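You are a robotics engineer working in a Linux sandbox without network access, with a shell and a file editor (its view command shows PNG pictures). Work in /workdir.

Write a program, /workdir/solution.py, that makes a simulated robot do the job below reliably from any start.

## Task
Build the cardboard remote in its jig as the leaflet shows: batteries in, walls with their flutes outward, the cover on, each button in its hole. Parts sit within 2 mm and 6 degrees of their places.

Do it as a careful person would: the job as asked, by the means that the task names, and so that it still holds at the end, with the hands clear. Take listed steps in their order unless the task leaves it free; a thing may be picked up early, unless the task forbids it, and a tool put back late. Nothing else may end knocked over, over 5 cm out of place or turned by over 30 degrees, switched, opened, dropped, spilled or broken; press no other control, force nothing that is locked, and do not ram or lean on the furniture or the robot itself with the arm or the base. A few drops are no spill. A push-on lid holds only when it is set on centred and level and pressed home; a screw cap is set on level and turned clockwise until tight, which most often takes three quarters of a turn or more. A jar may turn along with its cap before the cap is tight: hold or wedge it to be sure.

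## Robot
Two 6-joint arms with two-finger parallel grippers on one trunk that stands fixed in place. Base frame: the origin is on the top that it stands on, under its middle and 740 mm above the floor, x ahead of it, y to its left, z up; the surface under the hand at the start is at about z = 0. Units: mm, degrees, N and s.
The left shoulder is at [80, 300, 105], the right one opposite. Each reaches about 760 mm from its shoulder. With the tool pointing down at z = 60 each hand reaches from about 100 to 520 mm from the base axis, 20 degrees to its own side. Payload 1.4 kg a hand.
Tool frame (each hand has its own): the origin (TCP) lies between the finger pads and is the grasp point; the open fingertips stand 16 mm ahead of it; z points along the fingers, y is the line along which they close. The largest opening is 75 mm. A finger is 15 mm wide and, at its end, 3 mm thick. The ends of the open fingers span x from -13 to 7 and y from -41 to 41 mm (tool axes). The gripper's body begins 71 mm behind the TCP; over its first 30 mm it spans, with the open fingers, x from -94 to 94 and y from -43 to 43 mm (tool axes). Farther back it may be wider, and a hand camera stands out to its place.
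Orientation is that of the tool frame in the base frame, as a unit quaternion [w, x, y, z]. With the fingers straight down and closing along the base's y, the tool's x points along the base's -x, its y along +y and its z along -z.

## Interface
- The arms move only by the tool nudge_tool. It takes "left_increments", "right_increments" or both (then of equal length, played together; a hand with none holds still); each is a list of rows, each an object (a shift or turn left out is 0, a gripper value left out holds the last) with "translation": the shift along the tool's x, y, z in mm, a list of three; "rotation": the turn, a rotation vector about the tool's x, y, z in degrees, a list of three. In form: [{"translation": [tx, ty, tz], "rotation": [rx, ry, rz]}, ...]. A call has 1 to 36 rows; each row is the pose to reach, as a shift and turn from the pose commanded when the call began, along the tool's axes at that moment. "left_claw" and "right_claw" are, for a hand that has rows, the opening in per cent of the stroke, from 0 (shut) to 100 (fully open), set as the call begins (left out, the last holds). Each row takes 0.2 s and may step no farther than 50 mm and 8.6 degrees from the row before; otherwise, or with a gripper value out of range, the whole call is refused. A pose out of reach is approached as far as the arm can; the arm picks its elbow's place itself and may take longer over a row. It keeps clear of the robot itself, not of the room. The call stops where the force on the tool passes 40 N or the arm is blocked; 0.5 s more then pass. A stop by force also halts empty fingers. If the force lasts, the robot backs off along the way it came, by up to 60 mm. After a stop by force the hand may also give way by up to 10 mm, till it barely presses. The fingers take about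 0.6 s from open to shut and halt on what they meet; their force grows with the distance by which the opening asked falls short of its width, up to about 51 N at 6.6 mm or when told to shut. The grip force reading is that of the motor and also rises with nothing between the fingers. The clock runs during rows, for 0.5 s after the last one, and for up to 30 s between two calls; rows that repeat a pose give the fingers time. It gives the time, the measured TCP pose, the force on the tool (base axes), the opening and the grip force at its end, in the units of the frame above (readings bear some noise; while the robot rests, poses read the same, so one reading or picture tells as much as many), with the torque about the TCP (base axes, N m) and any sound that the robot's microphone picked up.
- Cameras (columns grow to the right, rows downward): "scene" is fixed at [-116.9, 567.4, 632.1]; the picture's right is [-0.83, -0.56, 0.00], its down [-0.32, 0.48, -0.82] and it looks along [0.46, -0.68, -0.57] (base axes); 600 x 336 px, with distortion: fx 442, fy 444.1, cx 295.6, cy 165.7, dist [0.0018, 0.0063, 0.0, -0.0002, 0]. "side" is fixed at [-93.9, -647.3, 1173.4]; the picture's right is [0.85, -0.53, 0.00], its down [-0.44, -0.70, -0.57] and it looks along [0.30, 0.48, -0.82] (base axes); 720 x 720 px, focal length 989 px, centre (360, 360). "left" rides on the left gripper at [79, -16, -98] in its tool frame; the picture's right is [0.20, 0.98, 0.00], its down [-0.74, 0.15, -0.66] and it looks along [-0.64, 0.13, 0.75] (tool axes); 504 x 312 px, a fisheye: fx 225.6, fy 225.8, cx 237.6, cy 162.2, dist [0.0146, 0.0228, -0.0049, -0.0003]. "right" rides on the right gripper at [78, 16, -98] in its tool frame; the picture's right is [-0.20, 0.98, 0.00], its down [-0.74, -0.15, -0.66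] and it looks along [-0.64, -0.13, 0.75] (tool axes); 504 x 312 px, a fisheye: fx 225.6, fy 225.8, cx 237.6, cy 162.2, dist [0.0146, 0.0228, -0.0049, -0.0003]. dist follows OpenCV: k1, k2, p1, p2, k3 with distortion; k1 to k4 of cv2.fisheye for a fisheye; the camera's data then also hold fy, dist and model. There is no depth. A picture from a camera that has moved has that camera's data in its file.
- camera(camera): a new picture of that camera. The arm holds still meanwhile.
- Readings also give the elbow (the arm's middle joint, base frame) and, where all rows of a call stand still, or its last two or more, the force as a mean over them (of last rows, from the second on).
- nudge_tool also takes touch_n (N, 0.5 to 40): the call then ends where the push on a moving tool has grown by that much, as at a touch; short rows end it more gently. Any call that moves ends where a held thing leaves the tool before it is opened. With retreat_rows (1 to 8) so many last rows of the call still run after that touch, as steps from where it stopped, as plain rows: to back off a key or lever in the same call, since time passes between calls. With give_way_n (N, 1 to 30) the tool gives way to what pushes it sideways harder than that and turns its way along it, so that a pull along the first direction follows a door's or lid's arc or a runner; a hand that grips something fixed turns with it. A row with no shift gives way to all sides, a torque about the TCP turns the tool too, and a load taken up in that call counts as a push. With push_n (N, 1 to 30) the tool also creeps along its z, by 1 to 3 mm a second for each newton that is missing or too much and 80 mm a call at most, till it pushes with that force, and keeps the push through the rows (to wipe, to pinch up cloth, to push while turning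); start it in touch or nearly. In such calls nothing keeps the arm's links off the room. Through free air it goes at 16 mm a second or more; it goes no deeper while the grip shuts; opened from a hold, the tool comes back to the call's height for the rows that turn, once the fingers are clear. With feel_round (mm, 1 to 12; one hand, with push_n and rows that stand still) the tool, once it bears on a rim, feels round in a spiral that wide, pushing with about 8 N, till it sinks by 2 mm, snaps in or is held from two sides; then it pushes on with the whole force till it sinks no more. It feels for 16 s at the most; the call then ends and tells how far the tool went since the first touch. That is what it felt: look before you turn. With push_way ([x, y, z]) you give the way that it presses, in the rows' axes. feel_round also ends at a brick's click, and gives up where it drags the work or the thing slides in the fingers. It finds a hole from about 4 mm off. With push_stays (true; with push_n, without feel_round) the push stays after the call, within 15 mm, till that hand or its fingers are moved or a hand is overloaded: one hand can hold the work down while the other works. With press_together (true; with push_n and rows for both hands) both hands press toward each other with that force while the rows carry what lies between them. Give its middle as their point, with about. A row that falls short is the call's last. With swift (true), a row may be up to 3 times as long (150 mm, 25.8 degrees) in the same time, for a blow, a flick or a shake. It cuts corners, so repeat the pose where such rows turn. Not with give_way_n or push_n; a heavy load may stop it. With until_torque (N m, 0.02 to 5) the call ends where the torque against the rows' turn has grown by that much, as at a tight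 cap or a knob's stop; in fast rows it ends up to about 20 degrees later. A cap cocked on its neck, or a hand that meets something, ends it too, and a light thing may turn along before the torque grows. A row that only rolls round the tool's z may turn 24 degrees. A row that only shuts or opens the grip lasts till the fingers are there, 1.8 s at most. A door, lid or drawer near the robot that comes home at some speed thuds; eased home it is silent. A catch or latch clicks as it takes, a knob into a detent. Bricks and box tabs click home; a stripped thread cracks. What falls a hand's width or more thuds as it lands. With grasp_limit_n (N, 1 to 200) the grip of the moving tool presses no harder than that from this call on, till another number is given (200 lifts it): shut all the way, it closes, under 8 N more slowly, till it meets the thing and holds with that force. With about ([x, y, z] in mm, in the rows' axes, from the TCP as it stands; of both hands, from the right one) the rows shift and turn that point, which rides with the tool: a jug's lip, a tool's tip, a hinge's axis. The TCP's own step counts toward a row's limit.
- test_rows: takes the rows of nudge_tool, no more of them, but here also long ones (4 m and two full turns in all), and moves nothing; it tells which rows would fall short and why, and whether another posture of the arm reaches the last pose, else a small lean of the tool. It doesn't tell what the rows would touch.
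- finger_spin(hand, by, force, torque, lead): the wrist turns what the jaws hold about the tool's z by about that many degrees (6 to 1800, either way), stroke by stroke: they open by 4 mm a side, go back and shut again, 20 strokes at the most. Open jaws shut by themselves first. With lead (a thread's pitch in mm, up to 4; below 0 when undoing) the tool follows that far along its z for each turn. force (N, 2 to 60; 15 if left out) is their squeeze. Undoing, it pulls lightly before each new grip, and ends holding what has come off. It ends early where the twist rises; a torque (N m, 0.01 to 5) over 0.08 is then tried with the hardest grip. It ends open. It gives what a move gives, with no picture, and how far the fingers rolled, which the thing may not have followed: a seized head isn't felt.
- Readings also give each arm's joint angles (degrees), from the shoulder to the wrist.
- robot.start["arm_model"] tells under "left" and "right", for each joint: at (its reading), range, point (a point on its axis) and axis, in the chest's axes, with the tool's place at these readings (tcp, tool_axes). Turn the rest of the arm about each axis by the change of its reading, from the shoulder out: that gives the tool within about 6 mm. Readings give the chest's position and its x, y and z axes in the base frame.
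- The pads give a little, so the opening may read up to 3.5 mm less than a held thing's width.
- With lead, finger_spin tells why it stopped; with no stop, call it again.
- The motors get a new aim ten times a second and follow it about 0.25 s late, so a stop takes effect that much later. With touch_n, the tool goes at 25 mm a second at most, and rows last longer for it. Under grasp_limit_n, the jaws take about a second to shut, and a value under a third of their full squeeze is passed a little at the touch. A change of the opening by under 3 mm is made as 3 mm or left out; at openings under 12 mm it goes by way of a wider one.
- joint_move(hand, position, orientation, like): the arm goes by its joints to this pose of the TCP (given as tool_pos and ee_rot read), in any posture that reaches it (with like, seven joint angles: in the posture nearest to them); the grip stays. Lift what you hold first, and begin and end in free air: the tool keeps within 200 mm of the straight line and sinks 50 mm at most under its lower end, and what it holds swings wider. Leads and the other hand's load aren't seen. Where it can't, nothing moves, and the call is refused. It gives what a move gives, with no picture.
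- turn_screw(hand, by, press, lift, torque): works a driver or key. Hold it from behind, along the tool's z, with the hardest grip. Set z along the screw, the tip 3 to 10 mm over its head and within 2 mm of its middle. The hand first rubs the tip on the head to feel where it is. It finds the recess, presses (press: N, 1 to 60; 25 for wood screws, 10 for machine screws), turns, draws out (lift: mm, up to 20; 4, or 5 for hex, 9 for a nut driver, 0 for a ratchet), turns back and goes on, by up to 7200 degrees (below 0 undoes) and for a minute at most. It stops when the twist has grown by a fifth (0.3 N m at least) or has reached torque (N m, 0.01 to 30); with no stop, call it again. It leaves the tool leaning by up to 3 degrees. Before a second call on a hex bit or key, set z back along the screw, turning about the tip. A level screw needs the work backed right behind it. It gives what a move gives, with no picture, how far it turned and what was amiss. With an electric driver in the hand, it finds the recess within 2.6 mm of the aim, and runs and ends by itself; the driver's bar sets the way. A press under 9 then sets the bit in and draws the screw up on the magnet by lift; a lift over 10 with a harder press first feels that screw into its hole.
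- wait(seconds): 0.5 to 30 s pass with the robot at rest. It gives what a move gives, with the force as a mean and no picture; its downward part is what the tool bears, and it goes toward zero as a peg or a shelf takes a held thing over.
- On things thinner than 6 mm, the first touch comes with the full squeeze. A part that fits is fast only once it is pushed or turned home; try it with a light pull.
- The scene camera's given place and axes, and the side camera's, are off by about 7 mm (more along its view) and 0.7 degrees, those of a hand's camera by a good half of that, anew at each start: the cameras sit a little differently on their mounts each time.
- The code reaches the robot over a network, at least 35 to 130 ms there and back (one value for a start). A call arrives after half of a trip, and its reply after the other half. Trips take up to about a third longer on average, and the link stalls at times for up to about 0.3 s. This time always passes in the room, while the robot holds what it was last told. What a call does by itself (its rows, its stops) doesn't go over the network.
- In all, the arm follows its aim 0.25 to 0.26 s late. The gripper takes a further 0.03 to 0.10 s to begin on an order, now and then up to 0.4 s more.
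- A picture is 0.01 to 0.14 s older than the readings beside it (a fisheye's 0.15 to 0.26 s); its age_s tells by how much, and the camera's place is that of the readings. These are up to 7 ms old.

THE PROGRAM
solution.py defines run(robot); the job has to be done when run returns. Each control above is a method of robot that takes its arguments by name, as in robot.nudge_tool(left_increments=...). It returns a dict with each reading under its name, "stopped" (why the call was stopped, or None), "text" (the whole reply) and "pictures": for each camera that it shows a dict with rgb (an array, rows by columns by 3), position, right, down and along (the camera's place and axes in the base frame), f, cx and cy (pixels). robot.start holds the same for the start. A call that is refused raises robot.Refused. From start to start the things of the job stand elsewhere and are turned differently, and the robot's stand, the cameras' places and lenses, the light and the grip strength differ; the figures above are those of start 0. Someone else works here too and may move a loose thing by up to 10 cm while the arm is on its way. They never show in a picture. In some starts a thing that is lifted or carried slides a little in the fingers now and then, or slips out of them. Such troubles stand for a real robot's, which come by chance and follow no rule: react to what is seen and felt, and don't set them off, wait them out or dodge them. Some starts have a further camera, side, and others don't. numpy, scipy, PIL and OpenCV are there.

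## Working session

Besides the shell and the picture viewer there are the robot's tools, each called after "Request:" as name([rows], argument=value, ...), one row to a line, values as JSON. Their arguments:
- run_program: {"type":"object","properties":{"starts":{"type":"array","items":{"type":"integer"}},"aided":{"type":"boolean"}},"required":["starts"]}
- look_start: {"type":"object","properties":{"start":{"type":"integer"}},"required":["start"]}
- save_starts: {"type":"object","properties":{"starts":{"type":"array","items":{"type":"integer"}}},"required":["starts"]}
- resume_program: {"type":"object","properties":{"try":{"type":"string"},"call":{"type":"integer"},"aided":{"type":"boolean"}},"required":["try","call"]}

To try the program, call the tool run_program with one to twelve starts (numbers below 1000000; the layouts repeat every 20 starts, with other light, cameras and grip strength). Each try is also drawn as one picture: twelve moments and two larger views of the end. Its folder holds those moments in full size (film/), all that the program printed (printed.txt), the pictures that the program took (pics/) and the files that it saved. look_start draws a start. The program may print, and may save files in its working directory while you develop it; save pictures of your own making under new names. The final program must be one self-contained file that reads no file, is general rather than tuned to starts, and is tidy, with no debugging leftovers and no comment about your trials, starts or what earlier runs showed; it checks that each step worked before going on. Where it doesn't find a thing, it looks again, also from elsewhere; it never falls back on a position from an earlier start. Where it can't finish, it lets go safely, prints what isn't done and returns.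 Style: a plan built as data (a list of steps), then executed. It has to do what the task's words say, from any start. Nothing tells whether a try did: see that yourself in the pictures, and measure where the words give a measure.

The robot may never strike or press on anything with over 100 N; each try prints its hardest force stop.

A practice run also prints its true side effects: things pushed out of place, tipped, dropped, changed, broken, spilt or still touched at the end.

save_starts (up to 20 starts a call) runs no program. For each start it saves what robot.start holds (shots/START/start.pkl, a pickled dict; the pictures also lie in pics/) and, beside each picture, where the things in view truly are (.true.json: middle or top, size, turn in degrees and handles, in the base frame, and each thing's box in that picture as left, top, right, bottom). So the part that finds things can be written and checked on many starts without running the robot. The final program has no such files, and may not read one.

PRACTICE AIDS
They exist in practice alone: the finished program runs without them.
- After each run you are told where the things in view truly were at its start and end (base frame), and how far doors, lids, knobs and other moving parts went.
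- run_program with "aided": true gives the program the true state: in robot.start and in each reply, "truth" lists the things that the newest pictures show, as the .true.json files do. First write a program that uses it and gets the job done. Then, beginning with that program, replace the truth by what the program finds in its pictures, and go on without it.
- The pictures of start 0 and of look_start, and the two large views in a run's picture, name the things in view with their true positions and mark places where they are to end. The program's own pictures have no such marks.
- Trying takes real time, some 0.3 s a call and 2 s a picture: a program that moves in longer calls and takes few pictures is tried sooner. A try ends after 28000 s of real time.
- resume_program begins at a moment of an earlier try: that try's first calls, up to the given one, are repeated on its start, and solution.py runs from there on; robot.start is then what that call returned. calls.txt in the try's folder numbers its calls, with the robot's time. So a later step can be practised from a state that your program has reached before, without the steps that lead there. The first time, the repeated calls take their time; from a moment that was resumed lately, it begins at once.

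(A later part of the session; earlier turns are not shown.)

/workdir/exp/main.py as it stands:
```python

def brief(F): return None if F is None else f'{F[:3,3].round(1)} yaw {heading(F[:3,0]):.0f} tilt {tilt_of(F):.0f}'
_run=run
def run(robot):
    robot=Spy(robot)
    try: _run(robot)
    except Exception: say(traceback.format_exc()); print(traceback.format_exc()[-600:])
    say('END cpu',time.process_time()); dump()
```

```bash
cd /workdir && cat build.sh && ls src tmp | head -80 && python tmp/res.py 030 2>&1 | tail -30
```

```text
#!/bin/bash
cd /workdir
if [ "$1" = final ]; then cat src/*.py | grep -v '# dev$' | python -c "
import sys,re
s=sys.stdin.read(); s=re.sub(r'\n+(# -{20})',r'\n\n\n\1',s); s=re.sub(r'\n{4,}','\n\n\n',s); print(s.rstrip())" > solution.py; else cat src/*.py exp/devlog.py exp/main.py $1 > solution.py; fi
python -c "import solution"
src:
10_head.py
20_view.py
30_shapes.py
32_bench.py
40_arm.py
50_grips.py
60_job.py
70_plan.py

tmp:
a.png
b.png
ba.py
cams3.pkl
cams6.pkl
cams6b.pkl
col.pkl
col.py
crop.py
dv.py
fin.py
fing.pkl
fing.py
hist.py
light.py
o1.txt
o2.txt
odd.py
p0.txt
p1.txt
p14.txt
p19.txt
p2.txt
p7.txt
plan.py
pv.py
res.py
self.pkl
sheet.py
side0.png
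side12.png
side16.png
side4.png
side8.png
slip.py
sub.py
sun.py
sv.py
t1.py
t10.py
t11.py
t12.py
t13.py
t14.py
t15.py
t16.py
t17.py
t18.py
t19.py
t2.py
t20.py
t21.py
t22.py
t23.py
t24.py
t25.py
t26.py
t27.py
t28.py
t3.py
t30.py
t31.py
t32.py
t33.py
t34.py
t35.py
t36.py
t37.py
t38.py
      [378 v137 t843] ==== relay right 8 from [ -53.8 -236.1 18. ] yaw 64 tilt 0 to [-120. -120. 18.] yaw 90 tilt 0 lean 0 yaw 64
      [401 v146 t899] find bar 0 [-120.5 -118.5 18. ] yaw 91 tilt 0 [('wall', [-42.0, -45.0, 24.0], 0, 0.05), ('wall', [27.0, -115.0, 23.0], 0, 0.05), ('bar', [-120.0, -118.0, 
030_start516 [465 v166 t986] END cpu 62.13606 lowers 26 pushed 0 worst 1.4 OK []
      [362 v131 t757] ==== relay right 8 from [ -37. -225. 18.] yaw 52 tilt 0 to [-140. -180. 18.] yaw 90 tilt 0 lean 0 yaw 52
      [385 v138 t811] find bar 0 [-139.5 -180.5 18. ] yaw 90 tilt 0 [('square', [-5.0, -320.0, 18.0], 0, 0.55), ('square', [-81.0, -163.0, 18.0], 0, 0.67), ('bar', [-139.0, -18
      [402 v143 t855] ==== relay right 17 from [ 122. -257. 18.] yaw 88 tilt 0 to [-140. -180. 18.] yaw 180 tilt 0 lean 0 yaw -92
      [431 v153 t916] find bar 0 [-139.5 -180.5 18. ] yaw 0 tilt 0 [('square', [-81.0, -163.0, 18.0], 0, 0.67), ('bar', [-139.0, -181.0, 18.0], 0, 0.7), ('bar', [-140.0, -180.0
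030_start530 [469 v160 t938] END cpu 59.38286 lowers 28 pushed 0 worst 1.6 OK []
      [262 v87 t490] ==== relay right 112 from [ -27.3 -366.3 7.1] yaw 1 tilt 89 to [-140. -60. 19.3] yaw 150 tilt 12 lean -34 yaw -89
      [290 v95 t546] find round 0 [-140.8 -61. 18. ] yaw -0 tilt 0 [('round', [33.0, 70.0, 15.0], 90, 0.22), ('round', [-10.0, 116.0, 15.0], 90, 0.16), ('round', [-141.0, -61.0
      [334 v111 t643] TROUBLE it is no longer where it was
      [350 v117 t672] find square 0 [-126.4 7.6 18. ] yaw -2 tilt 0 [('round', [-141.0, -61.0, 18.0], 0, 0.66), ('square', [-126.0, 8.0, 18.0], 0, 0.6), ('square', [-126.0, 8.0
030_start533 [500 v184 t982] END cpu 57.48813 lowers 28 pushed 2 worst 1.0 OK []
      [192 v64 t367] SLID 2.040499822181175
      [218 v73 t420] REPLY nudge_tool stopped in row 22 (right hand): the held thing left the tool; the commanded pose is now the measured one ['stopped in row 22 (right hand):
      [219 v73 t421] TROUBLE the right arm was stopped: stopped in row 22 (right hand): the held thing left the tool; the commanded pose is now the measured one
      [246 v84 t463] MEND cover False
      [459 v167 t910] MEND cover True
030_start547 [489 v177 t1055] END cpu 68.7582 lowers 27 pushed 0 worst 2.0 BAD ['battery [ 9. 68. 20.] y-97.0 t90']
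      [305 v107 t642] ==== relay right 8 from [ -15. -322. 18.] yaw -0 tilt 0 to [-100. -240. 18.] yaw 0 tilt 0 lean 0 yaw 0
      [328 v114 t691] find square 0 [ -99.8 -239.2 18. ] yaw 2 tilt 0 [('wall', [-17.0, 218.0, 23.0], 0, 0.09), ('wall', [49.0, 291.0, 20.0], 0, 0.14), ('square', [-100.0, -239
      [396 v138 t854] ==== relay right 10 from [ 117. -267.1 18. ] yaw 117 tilt 0 to [ -60. -220. 18.] yaw 90 tilt 0 lean 0 yaw 117
      [418 v146 t913] find bar 0 [ -60.5 -220.3 18. ] yaw 90 tilt 0 [('wall', [49.0, 291.0, 20.0], 0, 0.14), ('square', [-100.0, -239.0, 18.0], 0, 0.74), ('bar', [-60.0, -220.0
      [457 v163 t993] MEND cover True
030_start556 [483 v174 t1024] END cpu 68.4983 lowers 27 pushed 0 worst 1.3 OK []
      [351 v126 t749] ==== relay right 8 from [ -36.9 -225.1 18. ] yaw 53 tilt 0 to [-140. -180. 18.] yaw 90 tilt 0 lean 0 yaw 53
      [374 v133 t803] find bar 0 [-139.6 -179.3 18. ] yaw 90 tilt 0 [('square', [-5.0, -320.0, 18.0], 0, 0.54), ('square', [-81.0, -163.0, 18.0], 0, 0.57), ('bar', [-140.0, -17
      [393 v139 t850] ==== relay right 17 from [ 122. -257.1 18. ] yaw 88 tilt 0 to [-140. -180. 18.] yaw 180 tilt 0 lean 0 yaw -92
      [416 v146 t901] find bar 0 [-140.6 -179.5 18. ] yaw 1 tilt 0 [('square', [-81.0, -163.0, 18.0], 0, 0.57), ('bar', [-140.0, -179.0, 18.0], 0, 0.66), ('bar', [-141.0, -180.
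      [451 v160 t968] MEND cover True
```

```bash
cd /workdir && ./build.sh final && grep -n "say(\|brief(\|TRACE\|truth\|open(" solution.py; wc solution.py; python -m py_compile solution.py && echo ok
```

```text
 1870 11602 95232 solution.py
ok
```

```bash
cd /workdir && cat tmp/res.py; python tmp/res.py 030 | grep -v "^      "; ls; ls runs 2>/dev/null | tail -12
```

```text
import sys,glob,pickle,re,numpy as np
# res.py RUNPREFIX : verdict per start from the aided truth + events
SE={'long wall':[(24.3,0,19.7,90),(-24.3,0,19.7,-90)],'short wall':[(0,-100.3,19.7,0),(0,100.3,19.7,180)],'battery':[(10.3,69.5,19.7,None),(-10.3,69.5,19.7,None)],'keypad cover':[(0,0,30.4,-90)],'arrow button':[(0,-51,31,0)],'round button':[(-11,-80.2,31,None),(11,-80.2,31,None)],'square button':[(x,y,31,0) for x in(-11,11) for y in(1,-20)],'bar button':[(-11,29,31,90),(11,29,31,90)]}
JJ={}
for j,ks in {(289,-55):[14],(339,-55):[3],(339,-5):[5,9,10,12,13,15],(339,145):[7],(389,-55):[0,11,17],(389,45):[2,6,8],(389,95):[1,4,16,18],(389,145):[19]}.items():
    for k in ks: JJ[k]=np.array([*j,0.])
if __name__=='__main__':
  for R in sorted(glob.glob(f'/workdir/runs/{sys.argv[1]}*')):
    J=JJ[int(R.split('start')[1])%20]; S=open(R+'/say.txt').read().split('\n'); L=pickle.load(open(R+'/log.pkl','rb'))
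    Ts=[r['truth'] for n,k,r in L if r.get('truth') and n=='camera'][-8:]; bad=[]; worst=0
    for n,seats in SE.items():
        for s in seats:
            c=[(np.linalg.norm(np.array(t['centre'])-J-s[:3]),t) for T in Ts[::-1] for t in T if t['name']==n]; c=[x for x in c if x[0]<9]
            if not c: bad+=[n+'?']*(n!='battery'); continue
            d,t=c[0]; per=90 if n[:2] in('ar','sq') else 180 if n[:3]=='bar' else 360; worst=max(worst,d)
            if d>2 or (n!='battery' and t['tilt']>5) or (s[3] is not None and abs((t['yaw']-s[3]+per/2)%per-per/2)>5): bad.append(f"{n} {np.array(t['centre'])-J} y{t['yaw']} t{t['tilt']}")
    print(R.split('/')[-1],S[-2][:32],'lowers',sum(' lower ' in l for l in S),'pushed',sum('pushed' in l for l in S),*(('worst',round(worst,1),'BAD' if bad else 'OK',bad[:5]) if Ts else ()))
    for l in [l for l in S if re.search('TROUBLE|MEND|REPLY|no transfer|Error| find |relay|SLID',l) and 'REPLY test_rows' not in l][:int(sys.argv[2]) if len(sys.argv)>2 else 8]: print('     ',re.sub(' +',' ',l)[:170])
030_start15 [486 v177 t974] END cpu 61.72093 lowers 32 pushed 0 worst 1.3 OK []
030_start254 [589 v195 t1104] END cpu 63.9936 lowers 30 pushed 0 worst 1.3 OK []
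030_start506 [435 v159 t971] END cpu 64.68434 lowers 29 pushed 0 worst 2.0 BAD ['battery [ 9. 71. 20.] y180.0 t90']
030_start516 [465 v166 t986] END cpu 62.13606 lowers 26 pushed 0 worst 1.4 OK []
030_start530 [469 v160 t938] END cpu 59.38286 lowers 28 pushed 0 worst 1.6 OK []
030_start533 [500 v184 t982] END cpu 57.48813 lowers 28 pushed 2 worst 1.0 OK []
030_start547 [489 v177 t1055] END cpu 68.7582 lowers 27 pushed 0 worst 2.0 BAD ['battery [ 9. 68. 20.] y-97.0 t90']
030_start556 [483 v174 t1024] END cpu 68.4983 lowers 27 pushed 0 worst 1.3 OK []
__pycache__
build.sh
exp
final_v3.py
pics
runs
shots
solution.py
src
src_v1
start0
tmp
026_start241
026_start249
026_start254
026_start259
030_start15
030_start254
030_start506
030_start516
030_start530
030_start533
030_start547
030_start556
```

```bash
cd /workdir && sed -n 1,420p solution.py
```

```text
"""Builds the cardboard remote in its jig.

Lengths are in mm and angles in degrees. Poses are 4 x 4 matrices. Unless said otherwise they are
given in the kit's frame: its origin is on the table under the jig's middle, x points toward the
leaflet and y toward the battery end. The grid on the cutting mat tells each hand camera where it
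truly is in that frame, which the joints' readings alone do not.
"""
import contextlib
import functools
import itertools
from typing import NamedTuple

import cv2
import numpy as np
from scipy import ndimage
from scipy.spatial.transform import Rotation

MAT_Z = 8.0
MAT_X = (-170.0, 130.0)
MAT_Y = (-350.0, 350.0)
GRID = 20.0
TIP = 16.0


class Trouble(Exception):
    """A step did not work out."""


# ---------------------------------------------------------------- poses

def pose(place=(0, 0, 0), turn=(0, 0, 0)):
    """The pose at a place, turned by a rotation vector."""
    result = np.eye(4)
    result[:3, :3] = cv2.Rodrigues(np.radians(np.asarray(turn, float)))[0]
    result[:3, 3] = place
    return result


def turn_of(matrix):
    return Rotation.from_matrix(matrix[:3, :3]).as_rotvec(degrees=True)


def inverse(frame):
    result = np.eye(4)
    result[:3, :3] = frame[:3, :3].T
    result[:3, 3] = -frame[:3, :3].T @ frame[:3, 3]
    return result


def carry(frame, points):
    return np.asarray(points, float) @ frame[:3, :3].T + frame[:3, 3]


def moved(frame, shift=(0, 0, 0), turn=None):
    """The pose shifted, and turned about its own origin, along the outer frame's axes."""
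    result = frame.copy() if turn is None else pose(turn=turn) @ frame
    result[:3, 3] = frame[:3, 3] + shift
    return result


def raised(frame, height):
    return moved(frame, (0, 0, height))


def gap(goal, frame):
    """The shift and turn that bring a pose to the goal, as moved takes them."""
    return np.r_[goal[:3, 3] - frame[:3, 3], turn_of(goal[:3, :3] @ frame[:3, :3].T)]


def tool_pose(place, yaw, lean=0.0):
    """Fingers down, the camera looking along the heading yaw, the fingers leaning that way."""
    return pose(place, (0, 0, yaw)) @ pose(turn=(0, 180 - lean, 0))


def heading(vector):
    return np.degrees(np.arctan2(vector[1], vector[0]))


def wrapped(angle, period=360.0):
    return (angle + period / 2) % period - period / 2


def unit(vectors):
    return vectors / (np.linalg.norm(vectors, axis=-1, keepdims=True) + 1e-12)


# ---------------------------------------------------------------- pictures

def sample(image, pixels):
    """The image's values at these (column, row) places, of any array shape."""
    flat = np.asarray(pixels, np.float32).reshape(-1, 2)
    padded = np.zeros((-(-len(flat) // 1024) * 1024, 2), np.float32)
    padded[:len(flat)] = flat
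    values = cv2.remap(image, padded.reshape(-1, 1024, 2), None, cv2.INTER_LINEAR,
                       borderMode=cv2.BORDER_REPLICATE)
    return values.reshape(len(padded), -1)[:len(flat)].reshape(pixels.shape[:-1] + image.shape[2:])


class View:
    """A hand camera's picture and the pose that it was taken from."""

    def __init__(self, picture, frame):
        self.rgb = np.asarray(picture["rgb"], np.float32)
        self.focal = np.array([picture["f"], picture.get("fy", picture["f"])], float)
        self.centre = np.array([picture["cx"], picture["cy"]], float)
        self.bend = np.r_[np.asarray(picture["dist"], float)[3::-1], 1.0]
        self.frame = frame
        self.on_grid = False
        self.clear = self.paints = self.tool = None

    @property
    def eye(self):
        return self.frame[:3, 3]

    def project(self, points):
        local = (np.asarray(points, float) - self.eye) @ self.frame[:3, :3]
        radius = np.hypot(local[..., 0], local[..., 1]) + 1e-12
        angle = np.arctan2(radius, local[..., 2])
        scale = angle * np.polyval(self.bend, np.minimum(angle, 1.6) ** 2) / radius
        return local[..., :2] * scale[..., None] * self.focal + self.centre

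    def rays(self, pixels):
        """Unit vectors through these pixels, in the camera's axes."""
        flat = (np.asarray(pixels, float) - self.centre) / self.focal
        radius = np.hypot(flat[..., 0], flat[..., 1]) + 1e-12
        angle = radius
        for _ in range(8):
            angle = radius / np.polyval(self.bend, angle ** 2)
        return np.concatenate([flat * (np.sin(angle) / radius)[..., None], np.cos(angle)[..., None]], -1)

    def shows(self, pixels, margin=3):
        size = np.array(self.rgb.shape[1::-1])
        within = np.linalg.norm((pixels - self.centre) / self.focal, axis=-1) < 1.15 - margin / self.focal[0]
        return within & (pixels >= margin).all(-1) & (pixels < size - 1 - margin).all(-1)


def mat_green(rgb):
    red, green, blue = np.moveaxis(rgb, -1, 0)
    return (green > 1.3 * red) & (green > 0.95 * blue) & (blue > 0.95 * red) & (green > 20)


def grid_points(view):
    """Points on the mat's lines: their rays, the normals of the lines' planes, and weights."""
    green = mat_green(cv2.GaussianBlur(view.rgb, (0, 0), 1.0))
    green = cv2.erode(green.astype(np.uint8), np.ones((5, 5), np.uint8)) > 0
    light = np.log(view.rgb.sum(2) + 30)
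    dx, dy, dxx, dxy, dyy = (ndimage.gaussian_filter(light, 1.1, order=order, truncate=5)
                             for order in ((0, 1), (1, 0), (0, 2), (1, 1), (2, 0)))
    crest = green * np.maximum(-(dxx + dyy), 0)
    angle = 0.5 * np.arctan2(-cv2.GaussianBlur(2 * dxy * crest, (0, 0), 2.0),
                             -cv2.GaussianBlur((dxx - dyy) * crest, (0, 0), 2.0))
    nx, ny = np.cos(angle), np.sin(angle)
    curve = dxx * nx * nx + 2 * dxy * nx * ny + dyy * ny * ny
    offset = -(dx * nx + dy * ny) / np.minimum(curve, -1e-6)
    found = green & (curve < -0.012) & (np.abs(offset) < 0.55) & (np.abs(dxx + dyy - curve) < -0.5 * curve)
    across = np.stack([nx[found], ny[found]], 1)
    pixels = np.argwhere(found)[:, ::-1] + across * offset[found][:, None]
    rays = view.rays(pixels)
    planes = unit(np.cross(rays, view.rays(pixels + 0.5 * across[:, ::-1] * (-1, 1))))
    steep = rays @ view.frame[2, :3] < -0.4
    return rays[steep], planes[steep], np.minimum(-curve[found][steep] / 0.04, 1.0)


def square_to_grid(planes, weights, frame):
    """The camera's pose turned so that the seen lines run along x and y."""
    for scale in (0.12, 0.08, 0.06, 0.05, 0.04, 0.04):
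        normals = planes @ frame[:3, :3].T
        ways = np.eye(3)[(np.abs(normals[:, 1]) < np.abs(normals[:, 0])).astype(int)]
        error = (normals * ways).sum(1)
        slope = np.cross(normals, ways)
        weighted = slope.T * weights / (1 + (error / scale) ** 2) ** 2
        frame = moved(frame, turn=-np.degrees(np.linalg.solve(weighted @ slope + np.eye(3), weighted @ error)))
    return frame


def lock_to_grid(rays, planes, weights, frame, focal):
    """The nearest camera pose that lays the points on the grid, and how many of them lie on it."""
    rows = np.arange(len(rays))
    normals = planes @ frame[:3, :3].T
    axis = (np.abs(normals[:, 0]) < np.abs(normals[:, 1])).astype(int)
    weights = weights * (np.abs(normals[rows, 1 - axis]) < 0.2)
    ways = rays @ frame[:3, :3].T
    heights = frame[2, 3] - MAT_Z + np.arange(-20.0, 21.0)
    waves = weights * ways[:, 2] ** 8 * np.exp(-2j * np.pi / GRID * heights[:, None] * ways[rows, axis] / ways[:, 2])
    sums = np.stack([waves[:, axis == a].sum(1) for a in (0, 1)], 1)
    best = np.abs(sums).sum(1).argmax()
    shift = wrapped(GRID / 2 - np.angle(sums[best]) / (2 * np.pi) * GRID - frame[:2, 3], GRID)
    frame = moved(frame, (*shift, heights[best] + MAT_Z - frame[2, 3]))
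    for scale, power in zip((3, 3, 2.5, 2, 2, 1.5, 1.2, 1, 0.7, 0.5, 0.5, 0.5), (12, 10, 8, 6, 4, 3, 2, 1, 0, 0, 0, 0)):
        ways = rays @ frame[:3, :3].T
        start, height = frame[axis, 3], frame[2, 3] - MAT_Z
        lines = (np.floor((start - height * ways[rows, axis] / ways[:, 2]) / GRID) + 0.5) * GRID
        sheets, by_place = np.zeros_like(ways), np.zeros_like(ways)
        sheets[rows, axis], sheets[:, 2] = height, lines - start
        by_place[rows, axis], by_place[:, 2] = -ways[:, 2], ways[rows, axis]
        to_pixels = focal / np.maximum(np.linalg.norm(sheets, axis=1), 1.0)
        error = (sheets * ways).sum(1) * to_pixels
        slope = np.hstack([by_place, np.radians(np.cross(ways, sheets))]) * to_pixels[:, None]
        weighted = slope.T * weights * np.abs(ways[:, 2]) ** power / (1 + (error / scale) ** 2) ** 2
        step = -np.linalg.solve(weighted @ slope + 1e-3 * np.eye(6), weighted @ error)
        frame = moved(frame, step[:3], step[3:])
    on_line = (np.abs(error) < 0.7) & (weights > 0)
    return frame, min(on_line[axis == 0].sum(), on_line[axis == 1].sum()), on_line.sum() / max((weights > 0).sum(), 1)


def place_by_grid(view, yaws=(0,)):
    """Corrects the view's pose by the mat's grid, up to whole squares, if enough of it shows."""
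    rays, planes, weights = grid_points(view)
    if len(rays) < 200:
        return
    starts = [square_to_grid(planes, weights, moved(view.frame, turn=(0, 0, yaw))) for yaw in yaws]
    best = 0.62
    for start in starts + [view.frame]:
        frame, count, share = lock_to_grid(rays, planes, weights, start, view.focal[0])
        if count > 80 and share > best:
            view.frame, view.on_grid, best = frame, True, share
        if best > 0.85:
            break


def place_on_mat(view):
    """Shifts a view that is locked to the grid by whole squares, so that mat and red pad lie right, if it can tell."""
    xs, ys = np.meshgrid(np.arange(-400, 401, 10.0), np.arange(-400, 401, 10.0))
    cells = np.stack([xs.ravel(), ys.ravel()], 1) + np.round(view.eye[:2] / 10) * 10 + 5
    pixels = view.project(np.c_[cells, np.full(len(cells), MAT_Z)])
    seen = view.shows(pixels) & (sample(view.clear, pixels) > 0.5)
    cells, rgb = cells[seen], sample(cv2.GaussianBlur(view.rgb, (0, 0), 1.0), pixels[seen])
    green = mat_green(rgb)
    red = (rgb[:, 0] > 2.0 * rgb[:, 1]) & (rgb[:, 0] > 50)
    scores = {}
    for shift in itertools.product(np.arange(-240, 241, GRID), np.arange(-400, 401, GRID)):
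        x, y = (cells + shift).T
        mat = (x > MAT_X[0]) & (x < MAT_X[1]) & (y > MAT_Y[0]) & (y < MAT_Y[1])
        base = (np.abs(x) < 30) & (np.abs(y) < 110)
        scores[shift] = (2 * (green & mat & ~base).sum() - (~green & mat & ~base).sum() + (red & base).sum())
    rival, shift = sorted(scores, key=scores.get)[-2:]
    sure = scores[shift] > max(green.sum(), 150, scores[rival] + 25)
    if sure:
        view.frame = moved(view.frame, (*shift, 0))
    return sure


# ---------------------------------------------------------------- the hand as its camera sees it

MOUNTS = {"left": pose((78.7, -16.2, -97.85), (-34.335, -27.958, 74.71)),
          "right": pose((78.7, 16.2, -97.85), (-29.505, -36.24, 96.81))}

# A finger's outline in the tool's frame, y counted from its pad: the back edge, the tip, the outer front edge.
FINGER_OUTLINE = np.array([
    (-47.0, 2.09, -30.0), (-35.3, 1.3, -17.0), (-22.4, 0.34, -3.0), (-13.72, 0.06, 7.0), (-4.8, 0.0, 16.07),
    (5.31, 0.05, 16.03), (6.07, 2.48, 16.0), (5.95, 4.64, 5.0), (5.67, 6.69, -6.13), (6.12, 8.37, -13.81),
    (5.84, 14.66, -28.0), (5.96, 20.49, -42.17)])
# Its sections: z, the back edge's x, the pad's y and the outer face's y.
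FINGER_SECTIONS = np.array([(16, -10, 0, 2.6), (5, -16, 0, 4.7), (-14, -33, 1, 8.5), (-30, -47, 2, 15.5),
                            (-48, -78, 3, 24), (-71, -94, 3, 30)], float)
FINGER_FRONT = 6.0


def finger_points(width, step):
    """Points along both fingers' outlines, the outlines' directions there, and each point's side."""
    points, ways, sides = [], [], []
    for side in (1, -1):
        corners = (FINGER_OUTLINE + (0, width / 2, 0)) * (1, side, 1)
        for start, end in zip(corners[:-1], corners[1:]):
            count = max(2, int(np.linalg.norm(end - start) / step))
            points += [start + (end - start) * (k + 0.5) / count for k in range(count)]
            ways += [unit(end - start)] * count
            sides += [side] * count
    return np.array(points), np.array(ways), np.array(sides)


def edge_normals(view, points, ways):
    pixels = view.project(points)
    return pixels, unit(view.project(points + 0.1 * ways) - pixels)[..., ::-1] * (1, -1)


def peak_offsets(strength, preference, offsets):
    """For each row, the offset of the peak that is preferred most, and its strength."""
    inner = strength[:, 2:-2]
    is_peak = (inner >= strength[:, 1:-3]) & (inner > strength[:, 3:-1])
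    score = np.where(is_peak, preference[:, 2:-2], -np.inf)
    rows, best = np.arange(len(strength)), score.argmax(1) + 2
    before, top, after = (strength[rows, best + k] for k in (-2, 0, 2))
    shift = np.clip(0.5 * (before - after) / np.minimum(before - 2 * top + after, -1e-9), -0.5, 0.5)
    return offsets[best] + 2 * (offsets[1] - offsets[0]) * shift, top * is_peak.any(1)


def find_mount(hand, shots):
    """The camera's pose on the hand, from (picture, opening) pairs, and the share of outline that fits."""
    views = [View(picture, MOUNTS[hand]) for picture, _ in shots]
    images = [cv2.GaussianBlur(view.rgb, (0, 0), 0.6) for view in views]
    outlines = [finger_points(width, 1.5) for _, width in shots]

    def outline(index, change):
        points, ways, sides = outlines[index]
        views[index].frame = moved(MOUNTS[hand], change[:3], change[3:])
        pixels, normals = edge_normals(views[index], points, ways)
        return pixels, normals * sides[:, None]

    change = np.zeros(6)
    for spacing in (2.0, 1.0):
        shifts = spacing * np.array(list(itertools.product(range(-6, 7), repeat=3)))
        score = np.zeros(len(shifts))
        for index, image in enumerate(images):
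            light = np.log(cv2.GaussianBlur(image, (0, 0), 1.5) + 20)
            normals = outline(index, change)[1]
            pixels = views[index].project(outlines[index][0] - shifts[:, None])
            step = sample(light, pixels + 2.5 * normals) - sample(light, pixels - 2.5 * normals)
            score += np.minimum(np.abs(step).max(2), 0.5).sum(1)
        change[:3] += shifts[score.argmax()]
    prior = np.array([4, 4, 4, 0.25, 0.25, 0.25]) ** -2.0
    for reach in (4, 3, 2, 2, 2):
        offsets = np.arange(-reach - 2, reach + 2.01, 0.25)
        normal, pull, fits = np.diag(prior), -prior * change, []
        for index, image in enumerate(images):
            pixels, normals = outline(index, change)
            profile = sample(image, pixels[:, None] + normals[:, None] * offsets[:, None])
            step = np.abs(profile[:, 12:-4] - profile[:, 4:-12]).max(2)
            error, strength = peak_offsets(step, step / (profile[:, :-16].max(2) + 15), offsets[8:-8])
            slope = np.stack([((outline(index, change + 0.01 * e)[0] - pixels) * normals).sum(1) / 0.01
                              for e in np.eye(6)], 1)
            weighted = slope.T * (strength > 10) / (1 + (4 * error / reach) ** 2) ** 2 / 0.4 ** 2
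            normal, pull = normal + weighted @ slope, pull + weighted @ error
            fits.append((strength > 10) & (np.abs(error) < 0.6))
        change += np.linalg.solve(normal, pull)
    return moved(MOUNTS[hand], change[:3], change[3:]), np.concatenate(fits).mean()


def finger_pieces(width):
    """Both fingers as convex pieces, each given by its corners in the tool's frame."""
    rings = [[(x, y + width / 2, z) for x in (back, FINGER_FRONT) for y in (pad, outer)]
             for z, back, pad, outer in FINGER_SECTIONS]
    return [np.array(lower + upper) * (1, side, 1) for side in (1, -1) for lower, upper in zip(rings[:-1], rings[1:])]


def clear_of_hand(view, tool, width):
    """A mask of the pixels that the hand does not cover."""
    mask = np.ones(view.rgb.shape[:2], np.uint8)
    palm = np.array(list(itertools.product((-60, 8), np.linspace(-70, 70, 9), (-62, -90))))
    for corners in finger_pieces(width) + [palm]:
        cv2.fillConvexPoly(mask, cv2.convexHull(np.round(view.project(carry(tool, corners))).astype(np.int32)), 0)
    return cv2.erode(mask, np.ones((3, 3), np.uint8)).astype(np.float32)


# ---------------------------------------------------------------- what the parts look like

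# Each colour as log(red / green) and log(blue / green), under light in which the mat has the first one.
HUES = {"mat": (-0.61, -0.24), "card": (0.19, -0.39), "red": (0.85, -0.1), "orange": (0.58, -0.9),
        "yellow": (0.1, -1.05), "green": (-0.75, -0.65), "blue": (-0.58, 0.5), "grey": (0.0, 0.03)}
PAINTS = list(HUES) + ["bright", "dim", "hole"]


def paint_maps(view):
    """For each paint, how much each pixel looks like it."""
    if view.paints is None:
        soft = cv2.GaussianBlur(view.rgb, (0, 0), 0.7)
        green = mat_green(soft)
        mat = np.median(soft[green], 0) + 4 if green.sum() > 2000 else 125 * np.exp(np.insert(HUES["mat"], 1, 0))
        sheen = np.clip(0.7 * (soft.max(2) - 1.4 * mat[1]), 0, 0.55 * soft.min(2))
        light = np.log((soft - sheen[..., None] + 4) / mat)
        hue = light[..., ::2] - light[..., 1:2] + HUES["mat"]
        hue = np.clip(hue, (-1.1, -1.2), (1.0, 0.7)).astype(np.float32)
        likeness = np.stack([np.exp(-((hue - np.float32(centre)) ** 2).sum(2) / 0.08) for centre in HUES.values()])
        maps = dict(zip(HUES, likeness / (likeness.sum(0) + 1e-4)))
        level = np.log(view.rgb.mean(2) + 15)
        maps.update(bright=2.5 * level, dim=-2.5 * level, hole=-0.7 * maps["grey"] - 0.7 * level)
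        view.paints = np.stack([maps[paint] for paint in PAINTS])
    return view.paints


def paint_at(view, pixels, paints):
    maps = paint_maps(view)
    rows = np.clip(pixels[..., 1], 0, maps.shape[1] - 1) + paints * maps.shape[1]
    return sample(maps.reshape(-1, maps.shape[2]), np.stack([pixels[..., 0], rows], -1))


def oblong(length, width, centre=(0, 0)):
    return np.array([(1, 1), (-1, 1), (-1, -1), (1, -1)]) * (length / 2, width / 2) + centre


def disc(diameter, centre=(0, 0), corners=16):
    angles = np.arange(corners) * 2 * np.pi / corners
    return 0.505 * diameter * np.c_[np.cos(angles), np.sin(angles)] + centre


def pointers(inner, outer, width, count):
    corners = np.array([(outer, 0, 0), (inner, width / 2, 0), (inner, -width / 2, 0)])
    return [carry(pose(turn=(0, 0, 360 * k / count)), corners)[:, :2] for k in range(count)]


def level_faces(outlines, height, paint):
    return [(np.c_[outline, np.full(len(outline), height)], paint) for outline in outlines]


def prism(outline, levels, paints, top=None):
    """The faces of an upright prism that is painted in layers."""
    faces = level_faces([outline[::-1]], levels[0], "card")
    for low, high, paint in zip(levels[:-1], levels[1:], paints):
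        for start, end in zip(outline, np.roll(outline, -1, 0)):
            faces.append((np.array([(*start, low), (*end, low), (*end, high), (*start, high)]), paint))
    return faces + level_faces([outline], levels[-1], top or paints[-1])


class Shape:
    """A kind of part: its painted faces about its middle, its main colour, and the turn after which it looks the same."""

    def __init__(self, kind, faces, colour, period=360):
        self.kind, self.faces, self.colour, self.period = kind, faces, PAINTS.index(colour), period
        corners = np.concatenate([face for face, _ in faces])
        self.half = np.abs(corners).max(0)
        step = 2.0 + self.half.max() / 40
        rings = [np.concatenate([np.linspace(start, end, int(np.linalg.norm(end - start) / step) + 1, endpoint=False)
                                 for start, end in zip(face, np.roll(face, -1, 0))]) for face, _ in faces]
        counts = [len(ring) for ring in rings]
        self.rings = np.split(np.arange(sum(counts)), np.cumsum(counts)[:-1])
        self.points = np.concatenate(rings)
        self.next = np.concatenate([np.roll(ring, -1) for ring in self.rings])
        self.paints = np.repeat([PAINTS.index(paint) for _, paint in faces], counts)
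        self.normals = np.repeat([unit(np.cross(face[1] - face[0], face[2] - face[1])) for face, _ in faces], counts, 0)
```

```bash
cd /workdir && cat src/70_plan.py
```

```text
# ---------------------------------------------------------------- the plan, as the leaflet shows it

BATTERIES = [Seat("far battery", BATTERY, BASE, (10.3, 69.5, 5.2), -90),
             Seat("near battery", BATTERY, BASE, (-10.3, 69.5, 5.2), -90)]
WALLS = [Seat("far long wall", LONG_WALL, BASE, (24.3, 0, 8.2), 90),
         Seat("near long wall", LONG_WALL, BASE, (-24.3, 0, 8.2), -90),
         Seat("short wall by the pad", SHORT_WALL, BASE, (0, -100.3, 8.2), 0),
         Seat("short wall by the batteries", SHORT_WALL, BASE, (0, 100.3, 8.2), 180)]
LID = Seat("cover", COVER, BASE, (0, 0, 18.4), 0)
BUTTONS = [Seat(name, shape, COVER, (*HOLES[shape.kind][index], BUTTON_Z), 90) for name, shape, index in (
    ("arrow button", ARROW, 0), ("white round button", WHITE_ROUND, 0), ("red round button", RED_ROUND, 1),
    ("blue button", SQUARES["blue"], 0), ("yellow button", SQUARES["yellow"], 1),
    ("green button", SQUARES["green"], 2), ("orange button", SQUARES["orange"], 3),
    ("near bar button", BAR, 0), ("far bar button", BAR, 1))]


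def placings(seats):
    return [(f"put in the {seat.name}", Job.place, (seat,)) for seat in seats]


# Each step: what it is called, the action, and the action's arguments.
PLAN = [
    ("find the jig and the parts", Job.survey, ()),
    *placings(BATTERIES),
    ("check the batteries", Job.check, (BATTERIES,)),
    *placings(WALLS[:2]),
    ("check the long walls", Job.check, (WALLS[:2],)),
    *placings(WALLS[2:]),
    ("check all walls", Job.check, (WALLS,)),
    *placings([LID]),
    ("check the cover", Job.check, ([LID] + WALLS,)),
    *placings(BUTTONS[:3]),
    ("check the arrow and round buttons", Job.check, ([LID] + BUTTONS[:3], 2.5)),
    *placings(BUTTONS[3:7]),
    ("check the square buttons", Job.check, ([LID] + BUTTONS[3:7], 2.5)),
    *placings(BUTTONS[7:]),
    ("check the whole remote", Job.check, ([LID] + WALLS + BUTTONS,)),
    ("take the hands away", Job.withdraw, ()),
]


def run(robot):
    job = Job(robot, [seat.shape for seat in BATTERIES + WALLS + [LID] + BUTTONS])
    for index, (name, action, arguments) in enumerate(PLAN):
        try:
            action(job, *arguments)
        except (Trouble, robot.Refused) as trouble:
            print(f"Could not {name}: {trouble}.")
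            print("Not done: " + "; ".join(step[0] for step in PLAN[index:-1]) + ".")
            with contextlib.suppress(Trouble, robot.Refused):
                job.withdraw()
            return
    print("The remote is built.")
```

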